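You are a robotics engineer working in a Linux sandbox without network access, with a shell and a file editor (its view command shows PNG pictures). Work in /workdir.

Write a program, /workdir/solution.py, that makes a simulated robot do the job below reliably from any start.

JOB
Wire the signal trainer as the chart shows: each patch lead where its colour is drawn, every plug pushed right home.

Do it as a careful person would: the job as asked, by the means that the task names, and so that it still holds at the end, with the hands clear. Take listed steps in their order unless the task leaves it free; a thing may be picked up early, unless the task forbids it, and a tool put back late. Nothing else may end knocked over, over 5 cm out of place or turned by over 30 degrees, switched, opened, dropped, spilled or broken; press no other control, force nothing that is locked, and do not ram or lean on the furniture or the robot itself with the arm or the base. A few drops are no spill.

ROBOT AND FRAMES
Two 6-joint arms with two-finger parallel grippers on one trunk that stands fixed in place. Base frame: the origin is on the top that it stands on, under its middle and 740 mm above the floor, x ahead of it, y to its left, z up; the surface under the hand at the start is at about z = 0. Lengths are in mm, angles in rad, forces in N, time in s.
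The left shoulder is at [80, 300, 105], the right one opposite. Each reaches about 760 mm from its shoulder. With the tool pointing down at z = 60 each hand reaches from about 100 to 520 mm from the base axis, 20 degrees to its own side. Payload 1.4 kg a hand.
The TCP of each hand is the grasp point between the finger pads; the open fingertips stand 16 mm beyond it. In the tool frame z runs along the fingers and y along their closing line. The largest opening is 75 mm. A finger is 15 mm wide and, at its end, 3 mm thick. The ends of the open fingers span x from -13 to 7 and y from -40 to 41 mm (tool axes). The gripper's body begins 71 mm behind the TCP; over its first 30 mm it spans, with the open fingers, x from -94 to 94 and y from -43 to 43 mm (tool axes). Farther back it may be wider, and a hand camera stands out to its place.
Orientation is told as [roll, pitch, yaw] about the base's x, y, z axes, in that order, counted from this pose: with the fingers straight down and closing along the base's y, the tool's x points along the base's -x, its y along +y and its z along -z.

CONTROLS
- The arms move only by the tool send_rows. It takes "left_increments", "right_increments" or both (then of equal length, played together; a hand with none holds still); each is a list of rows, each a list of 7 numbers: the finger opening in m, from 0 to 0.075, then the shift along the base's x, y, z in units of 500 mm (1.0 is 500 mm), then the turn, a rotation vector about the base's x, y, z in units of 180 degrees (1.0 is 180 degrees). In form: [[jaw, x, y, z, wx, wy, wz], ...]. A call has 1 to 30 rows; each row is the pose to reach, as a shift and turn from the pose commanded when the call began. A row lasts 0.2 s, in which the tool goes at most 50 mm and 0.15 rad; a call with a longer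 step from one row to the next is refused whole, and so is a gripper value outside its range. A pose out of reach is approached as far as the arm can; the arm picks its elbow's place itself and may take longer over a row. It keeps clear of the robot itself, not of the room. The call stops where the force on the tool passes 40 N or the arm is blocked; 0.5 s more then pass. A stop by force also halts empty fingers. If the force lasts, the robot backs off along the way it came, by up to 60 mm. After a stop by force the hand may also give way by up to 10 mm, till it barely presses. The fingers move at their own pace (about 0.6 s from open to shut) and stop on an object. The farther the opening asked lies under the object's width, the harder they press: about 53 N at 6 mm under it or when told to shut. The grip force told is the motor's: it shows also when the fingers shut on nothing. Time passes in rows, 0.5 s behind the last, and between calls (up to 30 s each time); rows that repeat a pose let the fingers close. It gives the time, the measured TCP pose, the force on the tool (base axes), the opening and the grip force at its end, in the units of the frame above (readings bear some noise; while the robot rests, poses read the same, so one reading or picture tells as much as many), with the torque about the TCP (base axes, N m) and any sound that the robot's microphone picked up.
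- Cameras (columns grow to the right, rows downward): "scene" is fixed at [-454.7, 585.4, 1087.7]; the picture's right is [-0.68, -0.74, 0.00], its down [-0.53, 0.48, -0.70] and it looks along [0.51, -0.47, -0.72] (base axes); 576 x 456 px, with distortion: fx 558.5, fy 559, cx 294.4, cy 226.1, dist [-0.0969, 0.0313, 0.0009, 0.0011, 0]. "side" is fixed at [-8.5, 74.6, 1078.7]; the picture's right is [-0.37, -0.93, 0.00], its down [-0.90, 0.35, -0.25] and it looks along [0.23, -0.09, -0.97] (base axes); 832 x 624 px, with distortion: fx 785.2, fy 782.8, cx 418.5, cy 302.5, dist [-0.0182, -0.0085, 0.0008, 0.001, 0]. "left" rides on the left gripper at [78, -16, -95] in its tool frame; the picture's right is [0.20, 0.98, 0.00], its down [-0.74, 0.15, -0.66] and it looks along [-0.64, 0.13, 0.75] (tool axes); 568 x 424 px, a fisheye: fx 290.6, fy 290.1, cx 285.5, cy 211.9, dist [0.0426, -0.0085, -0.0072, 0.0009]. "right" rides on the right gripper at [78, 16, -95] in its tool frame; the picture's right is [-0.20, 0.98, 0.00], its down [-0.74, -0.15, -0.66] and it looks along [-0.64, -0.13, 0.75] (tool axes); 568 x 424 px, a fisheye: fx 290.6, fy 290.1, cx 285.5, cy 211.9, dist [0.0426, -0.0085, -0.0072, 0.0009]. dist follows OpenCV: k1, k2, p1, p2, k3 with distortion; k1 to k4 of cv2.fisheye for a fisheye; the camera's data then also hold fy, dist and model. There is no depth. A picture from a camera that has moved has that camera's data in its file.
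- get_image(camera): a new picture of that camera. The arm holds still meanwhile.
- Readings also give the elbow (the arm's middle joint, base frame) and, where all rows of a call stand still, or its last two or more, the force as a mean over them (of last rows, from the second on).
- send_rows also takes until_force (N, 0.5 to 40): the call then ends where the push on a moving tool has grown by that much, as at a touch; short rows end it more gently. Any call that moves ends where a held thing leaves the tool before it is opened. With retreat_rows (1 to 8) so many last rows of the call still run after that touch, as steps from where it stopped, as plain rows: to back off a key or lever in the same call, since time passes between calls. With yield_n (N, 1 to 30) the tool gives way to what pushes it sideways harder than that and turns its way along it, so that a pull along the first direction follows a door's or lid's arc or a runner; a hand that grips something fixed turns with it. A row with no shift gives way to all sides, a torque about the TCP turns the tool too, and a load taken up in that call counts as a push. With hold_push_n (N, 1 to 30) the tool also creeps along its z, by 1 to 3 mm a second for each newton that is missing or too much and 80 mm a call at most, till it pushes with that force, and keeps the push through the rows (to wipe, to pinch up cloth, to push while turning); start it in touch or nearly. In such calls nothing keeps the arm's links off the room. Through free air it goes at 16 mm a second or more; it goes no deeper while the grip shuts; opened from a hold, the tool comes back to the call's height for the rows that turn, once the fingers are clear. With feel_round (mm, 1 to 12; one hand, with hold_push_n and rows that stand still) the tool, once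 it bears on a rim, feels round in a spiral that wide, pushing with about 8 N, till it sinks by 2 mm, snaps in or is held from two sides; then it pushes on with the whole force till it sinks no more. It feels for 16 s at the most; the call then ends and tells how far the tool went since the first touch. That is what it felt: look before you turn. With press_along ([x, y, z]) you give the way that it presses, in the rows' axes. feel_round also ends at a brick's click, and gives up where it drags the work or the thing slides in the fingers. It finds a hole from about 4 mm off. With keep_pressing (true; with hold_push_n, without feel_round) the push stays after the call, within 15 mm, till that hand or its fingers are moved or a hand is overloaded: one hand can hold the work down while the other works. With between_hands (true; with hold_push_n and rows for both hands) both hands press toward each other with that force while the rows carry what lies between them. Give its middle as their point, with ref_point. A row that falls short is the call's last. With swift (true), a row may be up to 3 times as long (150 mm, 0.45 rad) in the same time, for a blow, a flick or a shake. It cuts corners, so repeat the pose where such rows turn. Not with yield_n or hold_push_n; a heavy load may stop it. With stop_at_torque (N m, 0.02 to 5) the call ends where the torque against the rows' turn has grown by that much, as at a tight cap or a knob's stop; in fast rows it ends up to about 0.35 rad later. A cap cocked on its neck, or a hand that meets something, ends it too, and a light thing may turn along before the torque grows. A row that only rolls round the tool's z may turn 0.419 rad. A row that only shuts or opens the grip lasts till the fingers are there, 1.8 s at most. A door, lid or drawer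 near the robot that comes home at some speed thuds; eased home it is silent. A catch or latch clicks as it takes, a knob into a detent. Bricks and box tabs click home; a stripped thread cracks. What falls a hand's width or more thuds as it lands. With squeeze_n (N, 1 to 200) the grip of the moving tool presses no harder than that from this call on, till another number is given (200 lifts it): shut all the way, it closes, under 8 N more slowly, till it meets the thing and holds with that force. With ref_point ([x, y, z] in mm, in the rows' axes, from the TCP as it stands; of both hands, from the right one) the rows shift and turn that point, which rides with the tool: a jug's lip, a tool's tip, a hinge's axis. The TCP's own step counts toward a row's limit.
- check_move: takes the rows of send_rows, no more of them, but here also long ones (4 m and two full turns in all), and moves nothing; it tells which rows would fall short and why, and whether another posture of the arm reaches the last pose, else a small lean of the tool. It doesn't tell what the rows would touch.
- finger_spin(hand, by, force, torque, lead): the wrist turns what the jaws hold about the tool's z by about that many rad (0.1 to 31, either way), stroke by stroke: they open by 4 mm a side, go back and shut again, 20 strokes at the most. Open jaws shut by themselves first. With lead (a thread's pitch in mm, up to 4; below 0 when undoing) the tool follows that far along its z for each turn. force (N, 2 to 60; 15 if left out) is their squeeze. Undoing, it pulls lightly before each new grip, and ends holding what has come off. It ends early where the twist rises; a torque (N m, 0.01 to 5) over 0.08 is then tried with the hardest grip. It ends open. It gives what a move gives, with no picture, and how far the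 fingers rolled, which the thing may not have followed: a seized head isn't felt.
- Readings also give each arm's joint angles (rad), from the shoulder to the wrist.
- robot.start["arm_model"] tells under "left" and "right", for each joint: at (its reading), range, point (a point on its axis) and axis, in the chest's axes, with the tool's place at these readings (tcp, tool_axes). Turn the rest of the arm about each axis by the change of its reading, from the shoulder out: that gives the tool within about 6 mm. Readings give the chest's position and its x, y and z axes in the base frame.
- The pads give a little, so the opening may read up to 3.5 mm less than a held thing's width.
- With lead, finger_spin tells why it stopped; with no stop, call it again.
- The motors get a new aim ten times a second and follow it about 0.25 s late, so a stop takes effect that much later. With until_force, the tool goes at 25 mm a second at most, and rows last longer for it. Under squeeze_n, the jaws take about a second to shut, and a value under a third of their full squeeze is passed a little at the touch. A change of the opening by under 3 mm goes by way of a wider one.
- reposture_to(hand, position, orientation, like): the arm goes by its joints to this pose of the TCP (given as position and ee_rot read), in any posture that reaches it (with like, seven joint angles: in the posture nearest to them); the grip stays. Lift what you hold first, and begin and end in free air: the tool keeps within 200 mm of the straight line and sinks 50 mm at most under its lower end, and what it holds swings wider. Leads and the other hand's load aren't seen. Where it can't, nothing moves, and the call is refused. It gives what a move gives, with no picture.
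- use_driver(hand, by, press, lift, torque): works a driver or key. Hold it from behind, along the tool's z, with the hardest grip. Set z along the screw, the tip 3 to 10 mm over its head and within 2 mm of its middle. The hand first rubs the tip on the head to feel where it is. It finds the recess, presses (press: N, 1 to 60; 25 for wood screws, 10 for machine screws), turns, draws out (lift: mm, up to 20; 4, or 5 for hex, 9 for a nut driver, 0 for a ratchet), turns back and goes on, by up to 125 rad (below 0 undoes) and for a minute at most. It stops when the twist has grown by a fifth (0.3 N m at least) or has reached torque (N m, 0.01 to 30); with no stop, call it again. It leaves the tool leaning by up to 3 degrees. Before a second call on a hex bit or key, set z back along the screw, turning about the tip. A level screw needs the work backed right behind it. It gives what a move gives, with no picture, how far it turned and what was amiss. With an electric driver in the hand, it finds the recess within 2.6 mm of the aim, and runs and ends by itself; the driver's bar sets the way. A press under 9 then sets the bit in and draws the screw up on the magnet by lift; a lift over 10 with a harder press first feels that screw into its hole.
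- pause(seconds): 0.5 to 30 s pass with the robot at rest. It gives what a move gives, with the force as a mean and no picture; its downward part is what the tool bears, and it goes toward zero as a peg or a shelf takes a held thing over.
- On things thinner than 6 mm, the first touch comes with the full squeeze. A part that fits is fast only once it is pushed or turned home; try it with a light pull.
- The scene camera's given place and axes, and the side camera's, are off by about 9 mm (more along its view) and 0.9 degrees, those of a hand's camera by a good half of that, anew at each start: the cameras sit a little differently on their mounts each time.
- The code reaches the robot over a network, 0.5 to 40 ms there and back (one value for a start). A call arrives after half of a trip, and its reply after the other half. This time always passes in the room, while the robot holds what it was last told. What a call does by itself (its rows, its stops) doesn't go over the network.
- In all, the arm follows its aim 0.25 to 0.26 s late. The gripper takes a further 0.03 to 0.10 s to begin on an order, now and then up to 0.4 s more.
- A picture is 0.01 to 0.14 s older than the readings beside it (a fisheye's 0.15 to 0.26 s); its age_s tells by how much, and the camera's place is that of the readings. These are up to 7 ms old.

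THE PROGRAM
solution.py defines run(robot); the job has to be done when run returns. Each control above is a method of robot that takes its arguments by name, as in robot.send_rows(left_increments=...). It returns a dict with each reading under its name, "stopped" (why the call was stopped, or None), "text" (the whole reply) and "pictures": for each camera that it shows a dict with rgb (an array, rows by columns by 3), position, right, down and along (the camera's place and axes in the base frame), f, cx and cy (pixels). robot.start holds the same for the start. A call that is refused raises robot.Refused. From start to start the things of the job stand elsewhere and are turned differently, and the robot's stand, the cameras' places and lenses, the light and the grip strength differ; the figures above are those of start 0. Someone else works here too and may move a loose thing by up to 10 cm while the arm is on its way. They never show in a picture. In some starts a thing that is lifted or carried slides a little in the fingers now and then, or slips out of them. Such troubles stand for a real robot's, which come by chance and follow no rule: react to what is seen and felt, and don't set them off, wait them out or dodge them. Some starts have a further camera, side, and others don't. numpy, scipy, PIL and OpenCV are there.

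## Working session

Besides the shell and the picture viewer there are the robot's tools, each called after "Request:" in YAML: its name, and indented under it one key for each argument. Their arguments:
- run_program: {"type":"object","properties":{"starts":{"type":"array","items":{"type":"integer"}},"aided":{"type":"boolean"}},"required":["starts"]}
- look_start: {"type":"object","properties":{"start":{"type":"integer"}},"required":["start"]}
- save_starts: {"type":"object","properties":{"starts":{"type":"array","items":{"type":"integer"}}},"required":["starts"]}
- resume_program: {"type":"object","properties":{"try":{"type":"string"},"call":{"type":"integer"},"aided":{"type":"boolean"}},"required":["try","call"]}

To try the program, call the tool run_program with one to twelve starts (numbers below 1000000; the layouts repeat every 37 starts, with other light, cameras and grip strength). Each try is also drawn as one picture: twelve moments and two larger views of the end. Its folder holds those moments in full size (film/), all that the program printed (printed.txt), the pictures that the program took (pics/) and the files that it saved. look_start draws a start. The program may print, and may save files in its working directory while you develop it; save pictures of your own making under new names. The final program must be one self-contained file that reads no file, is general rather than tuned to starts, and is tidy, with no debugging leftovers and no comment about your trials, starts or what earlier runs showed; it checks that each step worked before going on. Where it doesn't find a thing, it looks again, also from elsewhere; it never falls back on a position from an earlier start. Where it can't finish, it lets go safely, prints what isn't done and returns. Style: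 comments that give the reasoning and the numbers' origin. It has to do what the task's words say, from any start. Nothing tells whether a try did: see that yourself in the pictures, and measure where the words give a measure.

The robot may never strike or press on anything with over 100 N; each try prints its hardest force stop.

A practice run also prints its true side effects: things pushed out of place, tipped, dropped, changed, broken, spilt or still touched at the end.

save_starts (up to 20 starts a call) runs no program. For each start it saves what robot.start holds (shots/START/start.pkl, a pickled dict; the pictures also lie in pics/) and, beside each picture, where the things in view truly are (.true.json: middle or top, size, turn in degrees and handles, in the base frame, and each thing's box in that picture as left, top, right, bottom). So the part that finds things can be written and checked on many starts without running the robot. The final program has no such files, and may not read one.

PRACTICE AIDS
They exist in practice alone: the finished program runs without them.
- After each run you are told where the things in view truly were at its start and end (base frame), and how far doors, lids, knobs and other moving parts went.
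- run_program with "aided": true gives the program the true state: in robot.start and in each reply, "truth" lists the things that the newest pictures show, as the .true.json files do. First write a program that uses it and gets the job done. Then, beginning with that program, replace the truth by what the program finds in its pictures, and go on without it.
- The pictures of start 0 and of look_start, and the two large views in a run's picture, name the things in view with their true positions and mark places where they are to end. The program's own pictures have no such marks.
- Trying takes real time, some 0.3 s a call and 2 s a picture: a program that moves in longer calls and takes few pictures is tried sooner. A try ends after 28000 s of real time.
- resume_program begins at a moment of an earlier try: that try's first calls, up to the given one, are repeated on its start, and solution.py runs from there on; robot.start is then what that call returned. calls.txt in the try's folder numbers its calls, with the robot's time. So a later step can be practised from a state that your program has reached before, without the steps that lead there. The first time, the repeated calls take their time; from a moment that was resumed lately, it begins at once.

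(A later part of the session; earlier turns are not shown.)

```bash
cd /workdir && sed -n 255,500p src/h_job.py
```

```text
            DBG.say('down', arm.pose[0] - touch, arm.force)  #DBG
            if (arm.pose[0] - touch)[2] < 3:
                break
        if (arm.pose[0] - touch)[2] > 5.5:
            raise Setback('the fingers came down on something')

    def relocate(self, colour, plug):
        """Takes a hemmed-in plug as it can be had and lays it down in the open."""
        bench, at, options = self.bench, plug.pose[:3], []
        filled, takers = self.filled(colour), self.takers(colour)
        anchor = bench.world(SOCKETS[filled[0]]) if filled else at - 120 * heading(plug.pose[3])
        for arm in self.workers:
            grasp = bench.any_grasp(arm, plug)
            for price, *way in bench.clearings(arm, plug, grasp, anchor, takers)[:1] if grasp.cost < np.inf else ():
                options.append((2 * grasp.cost + price + 2 * (arm is not self.active), arm, grasp, *way))
        if not options:
            raise Lost('the %s plug lies where the hands cannot get at it' % colour)
        _, arm, grasp, p, R, laid = min(options, key=lambda option: option[0])
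        self.tell('laying a hemmed-in %s plug in the open' % colour)
        DBG.say('== MOVE', colour, arm.hand, 'cost', grasp.cost, 'at', bench.local(at), 'to', bench.local(laid.pose[:3]), 'open', grasp.opening, 'along', (grasp.p + grasp.R @ PAD - at) @ plug_axes(plug.pose)[:, 0])  #DBG
        self.seen[colour] = [plug._replace(sure=False)]
        grasp = self.hover(arm, plug, grasp) or self.failures[colour] % 2 and grasp
        if not grasp:
            return
        self.lower(arm, plug, grasp)
        arm.play([arm.q], touching=True, hold=0)
        arm.grip(0., squeeze_n=25)
        arm.glide(grasp.p + 20 * UP, grasp.R, step=10)
        DBG.say('got', arm.width, arm.squeeze)  #DBG
        if arm.width < 1.5 and arm.squeeze < 10:        # the cable right behind the plug reads as no width, but will do
            raise Setback('the fingers missed the plug')
        self.travel(arm, arm.solve(p + 18 * UP, R), 45)
        arm.glide(p + 2 * UP, R, step=7)
        self.let_go(arm)
        self.seen[colour] = [laid]

    def close_lightly(self, arm):
        """Shuts the fingers with 4 N, while the shoulder takes the load off their tips."""
        ease, eased = np.array([0, -.5, 0, 0, 0, 0]) * PLAY, 0
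        arm.send([arm.q + ease], touching=True)
        arm.grip(14.5, squeeze_n=200)   # too narrow for the plug to stand on its edge
        for _ in range(8):
            arm.grip(0., squeeze_n=4)
            if arm.squeeze > 9 and arm.width > 9:   # a grip can be made harder but not lighter
                arm.grip(14.8, squeeze_n=200)
            elif arm.width > 12.5 and eased < 3:    # the fingertips still rub on the table
                arm.send([arm.q + arm.lag + ease], touching=True)
                eased += 1
            else:
                break

    def rolled(self, arm, plug, grasp):
        """Yields a grasp, then the same with the hand rolled by 22 degrees to either side, as far as there is room."""
        yield grasp
        axis, across = heading(plug.pose[3]), heading(plug.pose[3] + np.pi / 2)
        present = np.arctan(grasp.R[2, 1] / (grasp.R[:, 1] @ across))
        for roll in np.array([22, -22]) * DEG * (1 if np.sin(4 * plug.pose[5]) >= 0 else -1):
            R = exp_rot((roll - present) * axis) @ grasp.R
            p = grasp.p + (grasp.R - R) @ PAD * [1, 1, 0] + (tip_drop(R, 12) - tip_drop(grasp.R, 12)) * UP
            q = arm.solve(p, R)
            if (abs(roll - present) > 8 * DEG and arm.kin.margin(q) > .02
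                    and self.bench.room(arm, q, 22, plug.floor) > -2):
                arm.grip(22., squeeze_n=200)
                yield grasp._replace(p=p, R=R, opening=22.)

    def take(self, arm, plug, grasp):
        """Grips a lying plug so lightly that it can still be turned between the pads.

        Its cable may hold it rolled; gripped by two edges it would slip out later.
        """
        self.seen[self.colour] = [other._replace(sure=False) for other in self.seen[self.colour] if other is not plug]
        for grasp in self.rolled(arm, plug, grasp):
            self.lower(arm, plug, grasp)
            self.close_lightly(arm)
            DBG.say('gripped', arm.pose[0] - grasp.p, arm.width, arm.squeeze)  #DBG
            if arm.width < 13.2:
                break
        if not 9.5 < arm.width < 13.2:
            raise Setback('the plug was not gripped by its sides')
        arm.held, self.taken = grasp.grip, grasp
        arm.glide(grasp.p + 30 * UP, grasp.R, hold=2)
        if arm.squeeze > 10 or not holding(arm):
            raise Setback('the plug was not gripped by its body')
        DBG.grip(self, arm)  #DBG
        # It shows if its pin points to the camera side. Held near the pin, it would not reach the wall.
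        if grasp.grip[3] > 0:
            outline = self.inspect(arm, np.array([7, .7, 5, 7 * DEG]), 8., np.inf, 24.)[1]
            ahead = (arm.held - grasp.grip)[:3] @ held_plug(grasp.grip)[1][:, 0]
            if (outline < 24 or ahead < -6) and self.failures[self.colour] < 3:
                raise Setback('the plug lies badly in the fingers')

    def pivot(self, arm, goal):
        """Pushes the pin against a wall of the trainer while the hand swings over it.

        Returns whether the hand went as it should with the pin on the wall.
        """
        way = np.sign(goal - arm.held[3])       # the plug ends about 4 degrees short of the hand's swing
        for _, push, p, R, grips in self.bench.pivots(arm, arm.held, goal + way * 3 * DEG, arm.pose[0], arm.tether)[:1]:
            before = p[0] - 12 * push
            self.travel(arm, arm.solve(before, R[0]), 75)
            if abs(arm.pose[0][2] - before[2]) > 2.5:
                arm.glide(before, R[0], step=5)
            q, tips, lag, leads = arm.solve(p, R), held_tip(grips), arm.lag, []
            for change in np.diff(q, axis=0, prepend=[arm.q]):
                lag = np.where(abs(change) > .003, PLAY * np.sign(change), lag)
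                leads.append(lag)
            # The plug turns at 1 to 5 N; more would force the pin over the wall's edge. The push
            # starts low and grows by what the hand is left behind, at 4 mm a newton in the soft wrist.
            force = 1.2 if arm.held[3] > 0 else 1.7
            for stage in [(0, 1, 2), (3, 4), (5, 6), (7,)] + [(8,)] * 7:
                aims = [arm.pushing(p[i], R[i], force * push, tips[i]) + leads[i] for i in stage]
                arm.play(aims, step=6, touching=True)
                i = stage[-1]
                short = p[i] + R[i] @ PAD - arm.pose[0] - arm.pose[1] @ PAD
                DBG.say('pivot', i, force, 'short', short @ push, short[2], arm.width, arm.squeeze)  #DBG
                if arm.stopped or i == 8 and (short @ push < 2 or force == 5.5):
                    break
                force = np.clip(force + min(2., .2 * short @ push), 0, 5.5)
            if short @ push > 18:
                raise Setback('the hand was held back from the wall')
            # Turned toward the camera, it also slides about 5 mm deeper in between the fingers.
            slide = 4.2 * max(goal - arm.held[3], 0)
            arm.held = turned(arm.held, [goal - way * np.clip(short @ push, -6, 15) / 40])[0] - [0, 0, slide, 0]
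            self.stand_back(arm, push)
            DBG.say('pivoted at', self.bench.local(p[-1]), 'wound, spare', np.array(arm.tether.along(arm.q[None]))[1:, 0] / [DEG, 1])  #DBG
            return abs(short @ push) < 5 and force > 1.2
        raise Setback('no wall is in reach to turn the plug against')

    def stand_back(self, arm, push):
        """Leaves the wall and, if there is room, tips the hand till the plug shows against the table."""
        p, R = arm.pose
        back, tilt = combos([20., 45.], np.array([0, 15, 30]) * DEG)
        p, R = p - back[:, None] * push + 12 * UP, R @ turn(1, tilt)
        behind = p + 110 * unit(apply(R, held_tip(arm.held) - arm.mount.t))
        cost = (self.bench.cost(arm, arm.solve(p, R)[:, None], 12, tether=arm.tether) + tilt + back / 100
                + 2 * ramp(self.bench.clearance(behind), 20, -10))
        best = cost.argmin()
        arm.play([arm.q, *arm.straight(p[best], R[best])], step=15, hold=2)

    def inspect(self, arm, doubt, distance_doubt=2., trust=10., least=5.):
        """Looks at the held plug and corrects its grip, which may be `doubt` off.

        One picture tells little about the tip's distance from the camera, so this has its own
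        doubt. A fit needs `least` mm of outline, and one of a quite different slant `trust` mm more
        than the expected. Returns the view and the outline: about 45 mm, or less if black or white.
        """
        if not holding(arm):
            raise Setback('the plug slipped from the fingers')
        view, before = self.look(arm), arm.held
        lens, layers = view.at(*arm.camera()), colour_layers(view, self.colour)

        def fit(guess, doubt, distance_doubt):
            def score(x, blur):
                support, length = plug_fit(lens, layers, *held_plug(x), blur, lambda at: past_fingers(lens.t, at, 12))
                farther = norm(held_tip(x) - lens.t) - norm(held_tip(guess) - lens.t)
                return (support - .2 * length - 2 * (((x - guess) / doubt) ** 2).sum(-1)
                        - 2 * (farther / distance_doubt) ** 2)
            grip = optimise(score, guess, 1.3 * doubt, size=300)
            return score(grip[None], 1.5)[0], grip
        near = fit(before, doubt, distance_doubt)
        far = max((fit(guess, np.array([3.5, .7, 3.5, 8 * DEG]), 4.)
                   for guess in turned(before, np.arange(-60, 101, 20) * DEG)), key=lambda fit: fit[0])
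        score, grip = far if far[0] > max(near[0] + trust, 15) else near
        arm.held = grip if score > least else before
        DBG.held(self, arm, view, self.colour, before, lens, (near[0], far[0], far[1][3] / DEG))  #DBG
        return view, score

    # ------------------------------------------------------------ plugging it in

    def place_view(self, view):
        """A view in the trainer's frame, placed by the panel's print; None if cables hide that."""
        return self.print.register(view.within(self.bench.t, self.bench.R))

    def sight_socket(self, view, socket):
        """Where the socket's mouth lies in the arm's own coordinates, and which way is truly up."""
        bench, expected = self.bench, self.bench.world(SOCKETS[socket])
        placed = self.place_view(view) or self.print.register(self.print.search(view.within(bench.t, bench.R)))
        if placed is None:              # the calibration alone is good to 2 mm
            DBG.say('no print')  #DBG
            return expected, UP
        mouth = view.t + view.R @ placed.R.T @ (SOCKETS[socket] - placed.t)
        self.shaken |= norm(mouth - expected) > 6
        if norm(mouth - expected) > 20:
            raise Setback('the trainer has been moved')
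        DBG.sight(self, view, placed, socket, mouth)  #DBG
        return mouth, view.R @ placed.R.T @ UP

    def depth(self, arm, mouth):
        """How far the pin's tip is under the socket's mouth."""
        p, R = arm.pose
        return (mouth - p - R @ held_tip(arm.held))[2]

    def felt(self, arm, mouth):
        """The socket's mouth and the tool's axes as they are while the pin is in it."""
        p, R = arm.pose
        return np.r_[(p + R @ held_tip(arm.held))[:2], mouth[2]], R

    def bear(self, arm, pose, rise, force):
        """Aims the hand `rise` mm higher than it is, on the upright through a pose, with an upward force on top."""
        goal, R = np.r_[pose[0][:2], arm.pose[0][2] + rise], pose[1]
        lead = PLAY * np.clip((arm.solve(goal + 5 * np.sign(rise) * UP, R) - arm.solve(goal, R)) / .003, -1, 1)
        arm.play([arm.pushing(goal, R, force * UP, held_tip(arm.held)) + lead], step=5, touching=True)

    def press(self, arm, mouth, forces):
        """Pushes the plug straight down where it stands, with one force after another till it has snapped."""
        pose = arm.pose
        for force in forces:
            snapped = 'snap' in arm.sounds
            self.bear(arm, pose, -2, -force)
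            DBG.say('press', force, arm.pose[0] + arm.pose[1] @ held_tip(arm.held) - mouth, arm.force, arm.sounds)  #DBG
            if snapped:
                break
        return self.depth(arm, mouth)

    def peck(self, arm, aim, R, height):
        """Lowers the pin's tip onto a point, and on till it bears with about 7 N; returns its depth."""
        tip = held_tip(arm.held)
        arm.glide(aim + height * UP - R @ tip, R, step=5)
        change = arm.align(tip, aim)
        start = arm.q + arm.lag - PLAY * [0, 0, 0, 1, 1, 0]
        end, lever = start.copy(), abs(arm.kin.jacobian(arm.q, tip)[2, 1])
        end[1] = arm.q[1] + change[1] + PLAY[1] + 7 * lever / STIFFNESS[1] + .005 / lever
        arm.send(np.linspace(start, end, 9), touching=True)
        DBG.say('peck', norm(change[3:5]) * 190, arm.pose[0] + arm.pose[1] @ tip - aim, arm.force)  #DBG
        return self.depth(arm, aim)

    def caught(self, arm):
        """Whether the pin is in a hole: then the hand cannot be swayed even when it has been raised a little."""
        self.bear(arm, arm.pose, 5, 0)
        (p, R), tip, places = arm.pose, held_tip(arm.held), []
        for force in (2.5, -2.5, 0):
            arm.play([arm.pushing(p, R, force * unit(R[:, 1] * [1, 1, 0]), tip)], touching=True)
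            places.append(arm.pose[0] + arm.pose[1] @ tip)
        DBG.say('sway', norm(places[0] - places[1]))  #DBG
        return norm(places[0] - places[1]) < 8

    def push_home(self, arm, mouth):
        """Pushes until the plug snaps home; returns whether its pin is in the socket at all.

        If it jams, it is gripped anew, as the socket has it. If it still resists, a cable is under
        its shoulder, and more force would only hide that.
        """
        for attempt in range(2):
            depth = self.press(arm, mouth, (12, 14, 16, 18, 20))
            arm.play([arm.q], touching=True)
            if 'snap' in arm.sounds:
```

```bash
cd /workdir && sed -n 500,722p src/h_job.py
```

```text
            if 'snap' in arm.sounds:
                return True
            DBG.stuck(self, arm, mouth)  #DBG
            # The arm gives 4 mm at this force; the socket's springs begin 11 mm down.
            inside = depth > 11 and (attempt or self.caught(arm))
            if depth > 25 or depth > 17 and not inside:
                self.withdraw(arm, mouth)
                raise Setback('the plug gave way in the fingers')
            if attempt or not inside or 'snap' in arm.sounds:
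                return inside
            arm.grip(17.)
            arm.grip(0.)

    def rises(self, placed, layers, sockets):
        """{socket: how far its plug stands proud}, for those of {socket: colour} that a view shows well."""
        seats = {i: seat_of(seat_fit(placed, layers, i, colour), self.bench.twists.get(i, 0.))
                 for i, colour in sockets.items()}
        DBG.say('rises', *['%d:%.1f/%d' % (i, rise, plain * 100) for i, (plain, _, rise) in seats.items() if plain > .1])  #DBG
        # Much more than a cable's thickness is no rise, but a loop of the same colour before the plug.
        return {i: rise for i, (plain, _, rise) in seats.items() if plain > .25 and rise < 5.5}

    def stands_proud(self, arm, socket):
        """Opens the fingers and looks at the plug: it also snaps with a cable under its shoulder."""
        DBG.home(self, arm, self.colour, socket)  #DBG
        self.bench.twists[socket] = bearing(arm.pose[1][:, 1]) - self.bench.yaw
        arm.grip(24., squeeze_n=200)
        placed = self.place_view(self.look(arm))
        rises = self.rises(placed, all_layers(placed), {socket: self.colour}) if placed else {}
        return PROUD + .5 * (self.colour == 'white') < rises.get(socket, 0) < 3.9

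    def withdraw(self, arm, mouth):
        """Pulls the pin out, no higher than it must; the socket's springs hold it from 11 mm down.

        Returns whether it came; if not, it is pushed back in.
        """
        pose, force, pops = arm.pose, 6. * (self.depth(arm, mouth) > 11), arm.pops
        for _ in range(10):
            depth = self.depth(arm, mouth)
            if depth < -1.5:
                break
            self.bear(arm, pose, 3 if depth > 11 else depth + 4, force)
            DBG.say('pull', force, self.depth(arm, mouth), arm.force)  #DBG
            # Beyond 24 N the trainer may slide.
            force = 0. if self.depth(arm, mouth) < min(depth - 3, 11) else min(force + 4, 24)
        arm.pops = pops                 # this plug was meant to come out
        if self.depth(arm, mouth) < 3:
            return True
        arm.sounds = ''
        self.press(arm, mouth, (12, 15, 18))
        arm.play([arm.q], touching=True)
        return False

    def stir(self, arm, mouth, R, reach):
        """Sweeps a cable off a socket, in four strokes outward with the pin's tip just over the panel.

        An arch that the plug's shoulder has carried down slips off and springs up beside it.
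        """
        bench, tip, height = self.bench, R @ held_tip(arm.held), 2.5
        DBG.say('== STIR', reach)  #DBG
        self.tell('sweeping the socket clear')
        for way in heading(bench.random.uniform(0, 2 * np.pi) + np.array([0, 2, 1, 3]) * np.pi / 2):
            spots = mouth + np.linspace(5, reach, 8)[:, None] * way
            free = ((bench.room(arm, arm.solve(spots - tip, R), 12, TOP, arm.held) > -2)
                    & (box_distance(bench.local(spots) * [1, 1, .5], *CASE) < -5))
            far = spots[max(np.cumprod(free).sum() - 1, 0)]
            stroke = np.array([spots[0], far, far, spots[0]]) + height * UP
            arm.follow(arm.solve(stroke - tip, R), step=9, touching=True)
            height = np.clip(height + .7 * (2.5 + self.depth(arm, mouth)), -1, 6)
            DBG.say('stroke', far - mouth, 'end', arm.pose[0] + arm.pose[1] @ held_tip(arm.held) - mouth, arm.force)  #DBG

    def leave_in(self, arm, socket):
        DBG.say('== SEATED', self.colour, socket)  #DBG
        self.tell('the %s plug is in %s' % (self.colour, LABELS[socket]))
        self.bench.seated[socket] = self.colour
        self.let_go(arm)

    def seat(self, arm, socket, side, felt=None):
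        """From just over a socket: finds it with the pin's tip, pushes the plug home and lets go.

        Where the pin has just been in the socket, the place it has `felt` is better than any picture.
        """
        distance_doubt, misses, blocks, doubts, stirs = 2., 0, 0, 0, int(bool(felt))
        while misses < len(ASIDE):
            if felt and holding(arm):
                (mouth, R), aside = felt, 0
            else:
                # Against the white panel, a faint outline of the white plug is seldom the true one.
                view, outline = self.inspect(arm, np.array([2, .6, 2, 4 * DEG]), distance_doubt,
                                             30. if misses < 2 else 20., 22. if self.colour == 'white' else 5.)
                if not upright(arm.held, 6 * DEG) or outline < 4 and self.colour not in GREYS:
                    raise Setback('the plug turned in the fingers')
                mouth, up = self.sight_socket(view, socket)
                R, aside = exp_rot(np.cross(UP, up)) @ tool_axes(side, -arm.held[3]), ASIDE[misses]
            arm.sounds = ''
            touch = self.peck(arm, mouth + aside * heading(side), R, 6 if stirs else 9)
            # On the panel the tip sinks by no more than 1.5 mm under the firmer push.
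            inside = self.press(arm, mouth, [10]) > min(touch + 2.5, 8) and self.push_home(arm, mouth)
            if 'snap' in arm.sounds:
                if not self.stands_proud(arm, socket) or doubts == 2:
                    return self.leave_in(arm, socket)
                DBG.say('== PROUD', self.colour, socket)  #DBG
                self.tell('the plug has snapped in but stands proud')
                arm.grip(0.)
                inside, doubts = True, doubts + 1
            elif not inside:
                misses += not felt
                if touch > -7:
                    # The tip stood on the panel, and that tells how far from the camera it is.
                    ray, distance_doubt = unit(held_tip(arm.held) - arm.camera()[0]), .2
                    arm.held = arm.held + np.r_[ray * np.clip(touch - 1, -5, 7) / (R @ ray)[2], 0]
            felt = inside and self.felt(arm, mouth)
            if felt:
                mouth, R = felt
            if not self.withdraw(arm, mouth) and inside:
                return self.leave_in(arm, socket)       # the last examination will judge it
            blocks += inside or touch < -7
            if blocks > 3:
                self.blocked.add(socket)
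                break
            if inside or touch < -7 or misses % 4 == 3:
                self.stir(arm, mouth, R, (20, 30, 40)[stirs % 3])
                distance_doubt, stirs = 2., stirs + 1
            # Once a cable has been in the way, the plug stays low, where it cannot get over it again.
            arm.glide(mouth + (7 if stirs else 20) * UP - R @ held_tip(arm.held), R, hold=2)
        raise Setback('the plug did not go into socket %s' % LABELS[socket])

    def insert(self, arm, socket):
        """Carries the upright plug to a socket and seats it."""
        bench = self.bench
        for _, side, _ in bench.insertions(arm, socket, arm.held[3:], arm.tether, middle=arm.held[:3])[:1]:
            R = tool_axes(side, -arm.held[3])
            p = bench.world(SOCKETS[socket]) + 20 * UP - R @ held_tip(arm.held)
            self.travel(arm, arm.solve(p, R), 140, hold=2)
            DBG.say('hover', bench.local(arm.pose[0]) - bench.local(p), 'side', (side - bench.yaw) / DEG, 'wound, spare', arm.tether and np.array(arm.tether.along(arm.q[None]))[1:, 0] / [DEG, 1])  #DBG
            if norm(arm.pose[0] - p) > 16:
                raise Setback('the cable holds the hand back')
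            return self.seat(arm, socket, side)
        raise Setback('the hand cannot hold the plug over socket %s' % LABELS[socket])

    def let_go(self, arm):
        arm.held = arm.tether = self.taken = None
        arm.grip(24., squeeze_n=200)
        arm.follow(self.lifted(arm, arm.q, min(arm.pose[0][2] + 45, 135)), step=12)

    def connect(self, colour):
        """Puts one loose plug of a lead into one of its sockets."""
        moves = doubts = 0
        while True:
            plug, plan = self.approach(colour)
            if plan and plan.grasp.cost + self.jinx(colour, plug) < (7, 10, 15, 99)[moves]:
                DBG.say('== PLAN', colour, plan.socket, plan.arm.hand, 'cost', plan.grasp.cost, plan.cost, 'slant', plan.grasp.grip[3] / DEG, 'at', self.bench.local(plug.pose[:3]), 'open', plan.grasp.opening, 'roll', plan.grasp.R[2, 1] / DEG)  #DBG
                # If a plug does not show well from right above twice over, the fingers will tell.
                grasp = self.hover(plan.arm, plug, plan.grasp) or doubts and plan.grasp
                if grasp:
                    break
                doubts += 1
            elif moves < 3:
                self.relocate(colour, plug)
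                moves += 1
            else:
                raise Lost('the %s plug lies where the hands cannot take it' % colour)
        arm = plan.arm
        self.tell('taking a %s plug for %s with the %s hand' % (colour, LABELS[plan.socket], arm.hand))
        self.tried[colour].append(plug.pose[:3])
        self.take(arm, plug, grasp)
        arm.tether = plan.tether
        for _ in range(3):
            smooth_swing = self.pivot(arm, plan.slant)
            outline = self.inspect(arm, np.array([3, .7, 3, 7 * DEG]), trust=10. * smooth_swing)[1]
            if outline < 9 and not smooth_swing:
                raise Setback('the plug does not show after turning it')
            if (upright(arm.held) and (outline > 15 or smooth_swing)
                    and self.bench.insertions(arm, plan.socket, arm.held[3:], middle=arm.held[:3])):
                break
        else:
            raise Setback('the plug did not turn upright')
        arm.grip(0., squeeze_n=200)
        self.insert(arm, plan.socket)
        self.failures[colour], self.tried[colour] = 0, []
        self.tangled.discard(colour)

    # ------------------------------------------------------------ checking and mending

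    def examine(self, sockets):
        """Looks at {socket: colour} from several sides and notes which have their plug.

        Returns those whose plugs stand proud. A squeezed cable lifts a plug by as little as 1.5 mm,
        which tells more surely together with that cable being seen at its foot.
        """
        bench, views = self.bench, []
        shown, rises, aimed = collections.defaultdict(list), collections.defaultdict(list), collections.Counter()
        cables = dict.fromkeys(sockets, np.zeros((2, len(BRIGHT), 1)))

        def touched(i):
            """For each colour, the chance that its cable lies at the plug: 0.78 by one view, 0.89 by three."""
            return ((cables[i][0] + .4) / (cables[i][1] + .8)).max(1)

        def doubtful(i):
            sure = len(rises[i]) > 2 or len(rises[i]) == 2 and max(rises[i]) <= PROUD
            maybe = .75 < touched(i).max() < .88 and max(rises[i], default=0) > .7
            return aimed[i] < 3 and (maybe or not sure or max(shown[i], default=0) < .6)

        def proud(i):
            if touched(i).max() > .88:
                return not rises[i] or np.median(rises[i]) > PROUD - .1
            # The white plug's shaded edge makes it seem 0.5 mm higher.
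            return (len(rises[i]) > (touched(i).max() < .75)
                    and sorted(rises[i])[(len(rises[i]) - 1) // 3] > PROUD + .5 * (sockets[i] == 'white'))
        while any(map(doubtful, sockets)):
            socket = min(filter(doubtful, sockets), key=lambda i: len(rises[i]) + aimed[i])
            aimed[socket] += 1
            target = bench.world(SOCKETS[socket])
            arm = min(self.workers, key=lambda arm: norm(target - arm.kin.base) + 150 * (arm is not self.active))
            arm.jaw = SHUT
            view = self.look_at(arm, target, (220, 250), 155, unlike=views, tilts=(-35, -25, -15))
            views += [view] if view else []
            placed = view and self.place_view(view)
            if placed:
                layers = all_layers(placed)
                for i, rise in self.rises(placed, layers, sockets).items():
                    rises[i].append(rise)
                for i, colour in sockets.items():
                    cables[i] = cables[i] + foot_cables(placed, layers, i, colour)
```

```bash
cd /workdir && cat src/e_bench.py
```

```text
# ---------------------------------------------------------------- what the hands must keep clear of

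CHART_LEAN, CHART_HALF_WIDTH, CHART_HEIGHT = 30.5 * DEG, 214., 270.
PAD = np.array([1., 0., 11.])       # middle of the fingertips' pads, in the tool frame
PIN = TIP - HALF_BODY[0]
OPENINGS = 28., 20.                 # around a plug: with 8 mm to spare a side, or 4 mm in a crowd
SHUT = 6.                           # fingers hide least when nearly shut; a cable still slips through
GRIP_BACK = 5.                      # gripped so far behind its middle, a plug ends well between the pads


def held_plug(grip):
    """Middle and axes, in the tool frame, of a plug held at grip = (x, y, z, slant)."""
    return grip[..., :3], turn(1, grip[..., 3] - np.pi / 2)


def held_tip(grip):
    middle, axes = held_plug(grip)
    return middle + TIP * axes[..., 0]


def turned(grip, slant):
    """The grips after turning to these slants; the plug turns about a point 10 mm behind its middle."""
    return np.c_[grip[:3] + 10 * vec(np.sin(slant) - np.sin(grip[3]), 0, np.cos(slant) - np.cos(grip[3])), slant]


def finger_rear(z):
    return np.interp(-z, [-16, 35, 58], [-5, -48, -96])


def finger_shape(opening):
    """One finger as measured from pictures: (level, front and rear, inner and outer face, xyz)."""
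    z = np.linspace(16, -58, 11)[:, None]
    up = (16 - z) / 74
    x = np.c_[7 + 0 * z, finger_rear(z)]
    return np.stack([vec(x, opening / 2, z), vec(x, opening / 2 + 3 + np.c_[24 * up ** 1.5, 10 * up], z)], 2)


def past_fingers(eye, points, opening):
    """1 for points (tool frame) that the hand's camera sees past the nearer finger, 0 for others."""
    part = np.maximum((np.sign(eye[1]) * opening / 2 - points[..., 1]) / (eye[1] - points[..., 1]), 0)
    x, _, z = np.moveaxis(points + part[..., None] * (eye - points), -1, 0)
    return ramp(np.maximum(x - 7, z - 16), -1, 1)


def hand_spheres(opening, camera):
    """The hand as spheres (x, y, z, radius); their margin grows with the distance from the fingertips."""
    spheres = []
    for front, rear in finger_shape(opening)[:, :, 1]:
        ring, radius = [front, rear, rear * [1, -1, 1], front * [1, -1, 1], front], (16 - front[2]) / 12
        for a, b in zip(ring, ring[1:]):
            spheres += [(*point, radius) for point in np.linspace(a, b, int(norm(b - a) / (7 + 2 * radius)) + 2)[1:]]
    spheres += [(x, y, z, 14) for x in (-88, -44, 0) for y in (-38, 0, 38) for z in (-72, -95)]
    spheres += [(-44, 0, -130, 40), (*camera + [4, 0, -5], 21)]
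    spheres += [(x, camera[1] * x / 80, -101, 12) for x in (25, 45, 65)]
    return np.array(spheres)


def tip_drop(R, opening):
    """How far the lowest corner of the fingertips lies under the TCP."""
    return -(R[..., 2, :] @ vec(*combos([-5, 7], [-3 - opening / 2, 3 + opening / 2], 16)).T).min(-1)


def open_sight(view, margin=7):
    """1 where a hand camera's picture shows the room, 0 where it shows the hand or the lens's rim."""
    lens, hidden = view.at(*view.arm.camera()), np.zeros(view.rgb.shape[:2], np.uint8)
    for side in (1, -1):
        uv = lens.project(finger_shape(view.width) * [1, side, 1])
        for level in range(len(uv) - 1):
            cv2.fillConvexPoly(hidden, cv2.convexHull(uv[level:level + 2].reshape(-1, 2).astype(np.int32)), 1)
    rail = lens.project(vec(7, np.linspace(-70, 70, 9), -65))
    cv2.fillPoly(hidden, [np.vstack([rail, rail[::-1] + [0, 300]]).astype(np.int32)], 1)
    hidden[norm(np.indices(hidden.shape).T - view.centre[::-1]).T > 1.07 * view.focal[0]] = 1
    return 1 - cv2.dilate(hidden, np.ones((2 * margin + 1,) * 2)).astype(np.float32)


def box_distance(points, low, high):
    over = np.maximum(low - points, points - high)
    return norm(np.maximum(over, 0)) + np.minimum(over.max(-1), 0)


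def post_distance(points, xy, radius, top):
    return np.maximum(norm(points[..., :2] - xy) - radius, points[..., 2] - top)


class Tether:
    """The cable of a held plug, wound about the fingers as about a drum.

    It leaves them on the side away from the pin (`way`) and runs to `anchor`: the seated other
    plug if `fixed`, else where the rest of the lead lies.
    """
    LENGTH, DRUM = 320., 38.

    def __init__(self, arm, q, way, anchor, fixed):
        self.kin, self.anchor, self.fixed = arm.kin, anchor, fixed
        self.exit = np.pi * (way < 0)
        self.bearing = 0.
        wound = self.along(q[None])[1][0]
        self.bearing = wrap(wound) + q[0] - q[5] + self.exit

    def along(self, q):
        """The anchor's bearing, the winding and the spare length at postures (last axis but one)."""
        p, R = self.kin.forward(q)
        to = self.anchor - p - R @ [-25, 0, -25]
        bearings = np.unwrap(np.insert(bearing(to), 0, self.bearing, -1))[..., 1:]
        wound = bearings - (q[..., 0] - q[..., 5]) - self.exit
        flat = norm(to[..., :2]) + self.DRUM * np.maximum(abs(wound) - 70 * DEG, 0)
        # The bends behind the two plugs take about 45 mm.
        return bearings, wound, self.LENGTH - 45 - np.hypot(flat, to[..., 2]) * self.fixed

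    def after(self, q):
        moved = copy.copy(self)
        moved.bearing = self.along(q)[0][-1]
        return moved

    def cost(self, q):
        _, wound, spare = self.along(q)
        # Wound by more than half a turn, a fixed cable pulls hard enough to turn the plug in the fingers.
        return (3 * np.maximum(abs(wound) / (130 * DEG) - 1, 0) ** 2 + 5 * np.maximum(1 - spare / 80, 0) ** 2
                + self.fixed * np.maximum(abs(wound) - np.pi, 0) * 6).max(-1)


Grasp = collections.namedtuple('Grasp', 'cost p R grip opening')


class Bench:
    """Where the trainer, the chart and the table's edges are, and which sockets are filled."""

    def __init__(self, arms):
        self.arms = arms
        self.t, self.yaw = np.zeros(3), 0.
        self.chart = None               # foot of the chart's face: (middle, yaw)
        self.edges = []                 # (outward normal, offset): walls may stand at the table's edges
        self.seated = {}                # socket: colour
        self.twists = {}                # socket: bearing of a side of its plug, in the trainer's frame
        self.random, self.restless = np.random.default_rng(0), 0.

    def whim(self, n):
        """Random surcharges, so that what has failed is not tried the same way again."""
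        return self.restless * self.random.random(n)

    @property
    def R(self):
        return turn(2, self.yaw)

    def local(self, points):
        return (points - self.t) @ self.R

    def world(self, points):
        return points @ self.R.T + self.t

    def floor(self, points):
        """Height of the surface under points: the panel or the table."""
        return TOP * (box_distance(self.local(points) * [1, 1, 0] + UP, *CASE) < 0)

    def clearance(self, points, floor=0.):
        """Distance of points from everything above the `floor`, which is the table or the panel."""
        local = self.local(points)
        gaps = [post_distance(points, (0, 0), 55, 2000)]        # the pole of the cameras
        gaps += [box_distance(local, *CASE)] * (floor < TOP)
        gaps += [post_distance(local, xy, 12, TOP + 25) for xy in KNOBS]
        gaps += [post_distance(local, SOCKETS[i, :2], 8, TOP + 38) for i in self.seated]
        for arm in self.arms:
            gaps += [post_distance(points, arm.kin.base[:2], 62, 165),
                     box_distance(points - arm.kin.base, [-38, -102, -20], [38, 102, 15])]
        if self.chart is None:          # until it is found, it may stand anywhere behind the trainer
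            behind, half_width = local - [55, 0, 0], 330
        else:
            behind, half_width = (points - self.chart[0]) @ turn(2, self.chart[1]), CHART_HALF_WIDTH
        gaps += [behind @ [-np.cos(CHART_LEAN), 0, np.sin(CHART_LEAN)]]
        gaps[-1] = np.maximum.reduce([gaps[-1], abs(behind[..., 1]) - half_width, behind[..., 2] - CHART_HEIGHT])
        gaps += [offset - points @ normal for normal, offset in self.edges]
        return np.minimum.reduce(gaps)

    def shown(self, eye, points):
        """Whether points lie in the open, with nothing known between them and the eye."""
        way = points[:, None] + np.arange(0, 130, 8)[:, None] * unit(eye - points)[:, None]
        return (self.clearance(way).min(1) > 1) & (unit(eye - points)[:, 2] > .45)

    def thicket(self, points):
        """0 to 1: whether seated leads may arch up to these points; they stand 100 to 145 mm high."""
        beside = box_distance(self.local(points) * [1, 1, 0] + UP, *CASE)
        return bool(self.seated) * ramp(beside, 70, 30) * ramp(points[..., 2], 150, 120)

    def room(self, arm, q, opening, floor=None, grip=None):
        """Least clearance of hand and elbow, and of a plug held at `grip`, at motor angles q.

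        The fingertips may touch the `floor`, if one is given.
        """
        spheres = hand_spheres(opening, arm.mount.t)
        if grip is not None:
            spheres = np.vstack([spheres, np.r_[held_tip(grip), 3], np.r_[(held_tip(grip) + grip[:3]) / 2, 7]])
        q = q + arm.bend(q)
        (p, R), joints = arm.kin.forward(q), arm.kin.joints(q)
        points = p[..., None, :] + spheres[:, :3] @ inv(R)
        # The motor of the wrist's second joint stands out from the wrist centre.
        motor = apply(turn(2, q[..., 0]) @ turn(1, arm.kin.plane(q)[1]), [70, 0, 0])[..., None, :]
        points = np.concatenate([points, joints[..., 3:, :], joints[..., 3:, :] + motor], -2)
        radii = np.r_[spheres[:, 3], 42, 45]
        height = points[..., 2] + (0 if floor is None else np.r_[ramp(spheres[:, 2], -30, 0) * 20, 0, 0] - floor)
        shoulder, upper = joints[..., :1, :], joints[..., 1:2, :] - joints[..., :1, :]
        along = np.clip(((points - shoulder) * upper).sum(-1) / (upper * upper).sum(-1), 0, 1)
        own_arm = norm(points - shoulder - along[..., None] * upper) - 45
        hand = (np.minimum.reduce([self.clearance(points, floor or 0), height, own_arm]) - radii).min(-1)
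        return np.minimum(hand, self.clearance(joints[..., 1, :]) - 50)     # a folded arm's elbow swings back

    def cost(self, arm, q, opening, wanted=10., floor=None, tether=None):
        """Price of passing through the postures q (last axis but one): infinite if impossible."""
        margin = arm.kin.margin(q).min(-1)
        cost = np.full(margin.shape, np.inf)
        possible = margin > .035
        if possible.any():
            room = self.room(arm, q[possible], opening, floor).min(-1)
            cost[possible] = np.where(room < 0, np.inf, 2 * ramp(room, wanted, 0) ** 2
                                      + ramp(margin[possible], .2, .035) ** 2)
        return cost + (tether.cost(q) if tether else 0)

    # ------------------------------------------------------------ choosing poses

    def viewpoints(self, arm, target, distances, lowest, tilts=(-40, -25, -10, 5, 15)):
        """Postures in which the target shows just ahead of the fingers, and their prices."""
        side, tilt, distance = combos(bearing(arm.kin.base - target) + np.arange(-100, 101, 20) * DEG,
                                      np.array(tilts) * DEG, distances)
        R = tool_axes(side, tilt)
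        p = target - apply(R, arm.mount.t + distance[:, None] * unit(vec(-.35, -arm.mount.t[1] / 200, 1)))
        q = arm.solve(p, R)
        cost = self.cost(arm, q[:, None], arm.jaw, wanted=40) + np.where(p[:, 2] < lowest, np.inf, 0)
        return q, cost + ramp(-tilt, -.2, .7) ** 2 + 3 * self.thicket(p + R @ PAD)

    def straddles(self, arm, plug, opening, along, way, lean, roll, skew):
        """Poses of the open fingers about a plug, `along` mm ahead of its middle, and their prices."""
        pose = plug.pose
        R = turn(2, pose[3] + skew) @ turn(0, roll) @ tool_axes((way < 0) * np.pi, way * lean)
        # The fingertips go down to the floor, unless the plug hangs well above it.
        spot = pose[:3] + along * plug_axes(pose)[:, 0]
        height = max(plug.floor, spot[2] - 13) + tip_drop(R, 12)
        p = spot - R[:, :, 0] - R[:, :, 2] * ((spot[2] - R[:, 2, 0] - height) / R[:, 2, 2])[:, None]
        q = arm.solve(p[:, None] + np.array([0, 30])[:, None] * UP, R[:, None])
        tips = vec(*combos([-5, 1, 7], np.outer([-1, 1], np.linspace(min(10, opening / 2), opening / 2 + 4, 4)), 13))
        return p, R, (self.cost(arm, q, opening, floor=plug.floor) + self.whim(len(p))
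                      + 25 * plug.clutter(p[:, None] + tips @ inv(R)).mean(1))

    def grasps(self, arm, plug, opening):
        """Ways to take a plug so that it can be turned upright, cheapest first.

        The slant is the pin's angle from the fingers' direction toward the camera side. The
        hand leans over the plug's cable end if it can, so that little turning is left to do.
        """
        pose, wide = plug.pose, opening > 24
        way, lean, roll, skew = combos([1, -1], np.r_[-30:10:10, 10:41:5] * DEG, np.arange(-20, 21, 10) * DEG,
                                       np.array([-30, -15, 0, 15, 30] if wide else [0]) * DEG)
        p, R, cost = self.straddles(arm, plug, opening, -GRIP_BACK, way, lean, roll, skew)
        grip = np.c_[apply(inv(R), pose[:3] - p) * [1, 0, 1], way * (np.pi / 2 - pose[4] - lean)]
        cost += (ramp(abs(grip[:, 3]), 55 * DEG, 110 * DEG) * 4 + (roll / (13 * DEG)) ** 2
                 + (skew / (16 * DEG)) ** 2 + 1.5 * (not wide))
        cost[lean > np.where(way > 0, 31, 41) * DEG] = np.inf       # the fingers' sloping edge limits this
        return [Grasp(cost[i], p[i], R[i], grip[i], opening) for i in np.argsort(cost) if cost[i] < np.inf]

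    def any_grasp(self, arm, plug):
        """The best way to get hold of a hemmed-in plug by its sleeve or its body."""
        way, lean, roll, skew = combos([1, -1], *[np.arange(-n, n + 1, 15) * DEG for n in (30, 30, 45)])
        found = []
        for along, opening, surcharge in ((-19, 20, 1), (-19, 13, 2.5), (-7, 28, 0), (-7, 20, 1.5), (-7, 15, 4),
                                          (7, 28, .3), (7, 20, 1.8), (7, 15, 4)):
            p, R, cost = self.straddles(arm, plug, opening, along, way, lean, roll, skew)
            cost += surcharge + (lean / .6) ** 2 + (roll / .4) ** 2 + (skew * 20 / opening / .45) ** 2
            found.append(Grasp(cost.min(), p[cost.argmin()], R[cost.argmin()], None, opening))
        return min(found, key=lambda grasp: grasp.cost)

    def crowding(self, points, clutter, takers):
        """Price of leaving a plug on the points (last axis but one), for one of these arms to take it."""
        crowd = clutter(points[..., None, :] + 18 * heading(np.arange(4) * np.pi / 2)).mean((-1, -2))
        reach = np.min([abs(norm(points.mean(-2) - arm.kin.base) - 330) for arm in takers], 0)
        return 8 * ramp(self.clearance(points).min(-1), 65, 0) + 10 * crowd + 10 * ramp(reach, 110, 250)

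    def clearings(self, arm, plug, grasp, anchor, takers):
        """Where to lay down a plug so that it is easy to take, as (price, p, R, its pose there)."""
        at = plug.pose[:3]
        x, y, yaw = combos(np.arange(-240, 241, 20.), np.arange(-240, 241, 20.), np.arange(-60, 61, 30) * DEG)
        spots = at + vec(x, y, -plug.floor)
        along = spots[:, None] + np.array([-40, -15, 10, 35])[:, None] * heading(plug.pose[3] + yaw)[:, None]
        # The cable comes from the anchor and turns the plug round unless the pin points away from it.
        against = 1 - (unit(spots - anchor) * heading(plug.pose[3] + yaw)).sum(-1)
        cost = (self.crowding(along, plug.clutter, takers) + norm(spots - at) / 80 + abs(yaw)
                + against + 10 * ramp(norm(spots - anchor), 200, 280) + self.whim(len(spots)))
        best = np.argsort(np.where(norm(spots - at) > 30, cost, np.inf))[:150]
        p, R = spots[best] + apply(turn(2, yaw[best]), grasp.p - at), turn(2, yaw[best]) @ grasp.R
        cost = cost[best] + self.cost(arm, arm.solve(p, R)[:, None], grasp.opening, 20., 0.)
        found = []
        for i in np.argsort(cost)[:10]:
            pose = np.r_[spots[best[i], :2], HALF_BODY[2], plug.pose[3] + yaw[best[i]], 0, 0]
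            laid = plug._replace(pose=pose, floor=0., sure=False)
            then = min([again.cost for taker in takers for again in self.grasps(taker, laid, OPENINGS[0])[:1]] + [15])
            found.append((cost[i] + then, p[i], R[i], laid))
        return sorted((way for way in found if way[0] < np.inf), key=lambda way: way[0])

    def open_spot(self, arm, socket, clutter, takers):
        """A free place on the table that an arm reaches, within a lead's length of a socket."""
        hole = self.world(SOCKETS[socket]) * [1, 1, 0]
        spots = hole + grid(-260, 261, -260, 261, 20.).reshape(-1, 3)
        around = spots[:, None] + 30 * heading(np.arange(6) * np.pi / 3) + 6 * UP
        return spots[np.argmin(self.crowding(around, clutter, takers) + self.crowding(around, clutter, [arm])
                               + 20 * ramp(norm(spots - hole), 190, 270) + self.whim(len(spots)))]

    def over(self, arm, spot, heights, near):
        """The easiest posture that holds the hand over a spot at one of these heights, the first preferred."""
        side, tilt, rank, short = combos(np.arange(12) * np.pi / 6, np.arange(-75, 76, 15) * DEG,
                                         np.arange(len(heights)), [-60, 0, 60, 120])
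        p = vec(spot[0], spot[1], np.take(heights, rank)) - short[:, None] * heading(bearing(spot - arm.kin.base))
        q = arm.solve(p, tool_axes(side, tilt))
        # With the wrist right over the arm's base, the joints' friction would pass for a strong pull.
        cost = (self.cost(arm, q[:, None], 12, 30.) + 2 * rank + abs(short) / 15 + norm((q - near)[:, 3:])
                + 10 * ramp(arm.kin.plane(q)[0].real[:, 3], 115, 70))
        if cost.min() == np.inf:
            raise Setback('the hand cannot be held over a free place')
        return q[cost.argmin()]

    def pivots(self, arm, grip, goal, near, tether):
        """Ways to turn a held plug to the slant `goal` against a wall of the trainer.

        The pin's tip creeps up the wall while the hand swings up and in: first till the plug is
        nearly upright, then tilting. Returns (price, direction of the push, p, R, grips) along it.
        """
        walls = ([(x, s * CASE[1, 1], -s * np.pi / 2) for s in (1, -1) for x in np.linspace(-112, 22, 6)]
                 + [(CASE[0, 0], y, 0.) for y in np.linspace(-126, 126, 9)])
        wall, skew, dip, low = combos(np.arange(len(walls)), np.array([-20, 0, 20]) * DEG,
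                                      np.array([35, 42, 50]) * DEG, [30, 22])
        x, y, push = np.array(walls)[wall].T
        spot, push = self.world(vec(x, y, 0)), push + self.yaw + skew
        way, part = 1 if grip[3] > goal else -1, np.linspace(0, 1, 9)
        last = way * 10 * DEG - goal
        first = way * np.minimum(np.pi / 2 - dip - way * grip[3], way * last)
        R = tool_axes(push[:, None] + (way < 0) * np.pi, first[:, None] + ramp(part, .35, 1) * (last - first[:, None]))
        grips = turned(grip, grip[3] + part * (goal - grip[3]))
        tips = (spot - 2 * heading(push))[:, None] + (TOP - low[:, None] + 9 * part)[..., None] * UP
        p = tips - apply(R, held_tip(grips))
        # The lower the tip starts, the less likely it is to slip over the wall's top edge.
        cost = (self.cost(arm, arm.solve(p[:, ::2], R[:, ::2]), 12, wanted=6, tether=tether)
                + (norm(spot - near) / 140) ** 2 + abs(skew) * 2 + ramp(dip, 50 * DEG, 35 * DEG) ** 2
                + 1.5 * (low < 30) + self.whim(len(p)))
        return [(cost[i], heading(push[i]), p[i], R[i], grips) for i in np.argsort(cost)[:8] if cost[i] < np.inf]

    def insertions(self, arm, socket, slants, tether=None, sides=None, opening=18, middle=(PAD, [10, 0, 19])):
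        """Ways to hold a plug upright over a socket, as (price, camera side, slant), cheapest first.

        Until the plug's `middle` in the hand is known, it is taken to be the worst for the room
        when it is home, and the worst for the reach when it hovers.
        """
        hole, rest = self.world(SOCKETS[socket]), copy.copy(self)
        rest.seated = self.seated.keys() - {socket}
        if sides is None:
            sides = bearing(arm.kin.base - hole) + np.arange(-120, 121, 10) * DEG
        side, slant = combos(sides, slants)
        R = tool_axes(side, -slant)
        q = arm.solve(hole + np.outer([TIP - PIN + 4, TIP + 22], UP) - apply(R[:, None], middle), R[:, None])
        cost = (rest.cost(arm, q, opening, 15., tether=tether) + ((slant - 21 * DEG) / (12 * DEG)) ** 2
                + .1 * q[:, 0, 5] ** 2 + self.whim(len(q)))
        return [(cost[i], side[i], slant[i]) for i in np.argsort(cost) if cost[i] < np.inf]

    def slant_for(self, arm, socket):
        """The best slant for an arm at a socket, such that 5 degrees more or less will do as well; or None."""
        ways = self.insertions(arm, socket, np.arange(5, 36, 5) * DEG)
        slants = {round(slant / DEG) for _, _, slant in ways}
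        return next((slant for _, _, slant in ways if {round(slant / DEG) + d for d in (-5, 5)} <= slants), None)


def panel_white(views):
    """A camera's colour cast, from the brighter half of the white panel (views in its frame)."""
    spots = grid(-110, 25, -130, 130, 5., TOP)
    paper = np.concatenate([sample(v.rgb, v.project(spots)) for v in views]).reshape(-1, 3).astype(float)
    paper = np.median(paper[paper.sum(1) >= np.median(paper.sum(1))], 0) + 1
    return paper / paper.mean()


def find_edges(views):
    """Straight ends of the table's green top near the trainer, as (normal, offset) in its frame."""
    spots = grid(-480, 421, -520, 521, 5.)
    table, seen = np.zeros((2,) + spots.shape[:2], bool)
    for view in views:
        rgb = smooth(sample(view.rgb, view.project(spots)) / panel_white([view]), .7)
        shows = rgb.min(-1) > 0
        green = norm(rgb / (rgb.sum(-1, keepdims=True) + 1e-9) - TABLE_HUE) < .025
        table |= ndimage.binary_opening(green, np.ones((7, 7)))
        seen |= shows
    edges = []
    for side in (0, np.pi / 2, -np.pi / 2) if table.sum() > 2000 else ():
        normals = heading(side + np.arange(-15, 15.1, .5) * DEG)
        reach = np.sort(spots[table] @ normals.T, 0)
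        i = reach[-150:].var(0).argmin()        # the true edge has most of the table right along it
        beyond = spots @ normals[i] - reach[-60, i]
        if (seen & (beyond > 20) & (beyond < 30)).sum() > 200:
            edges.append((normals[i], reach[-60, i]))
    return edges
```

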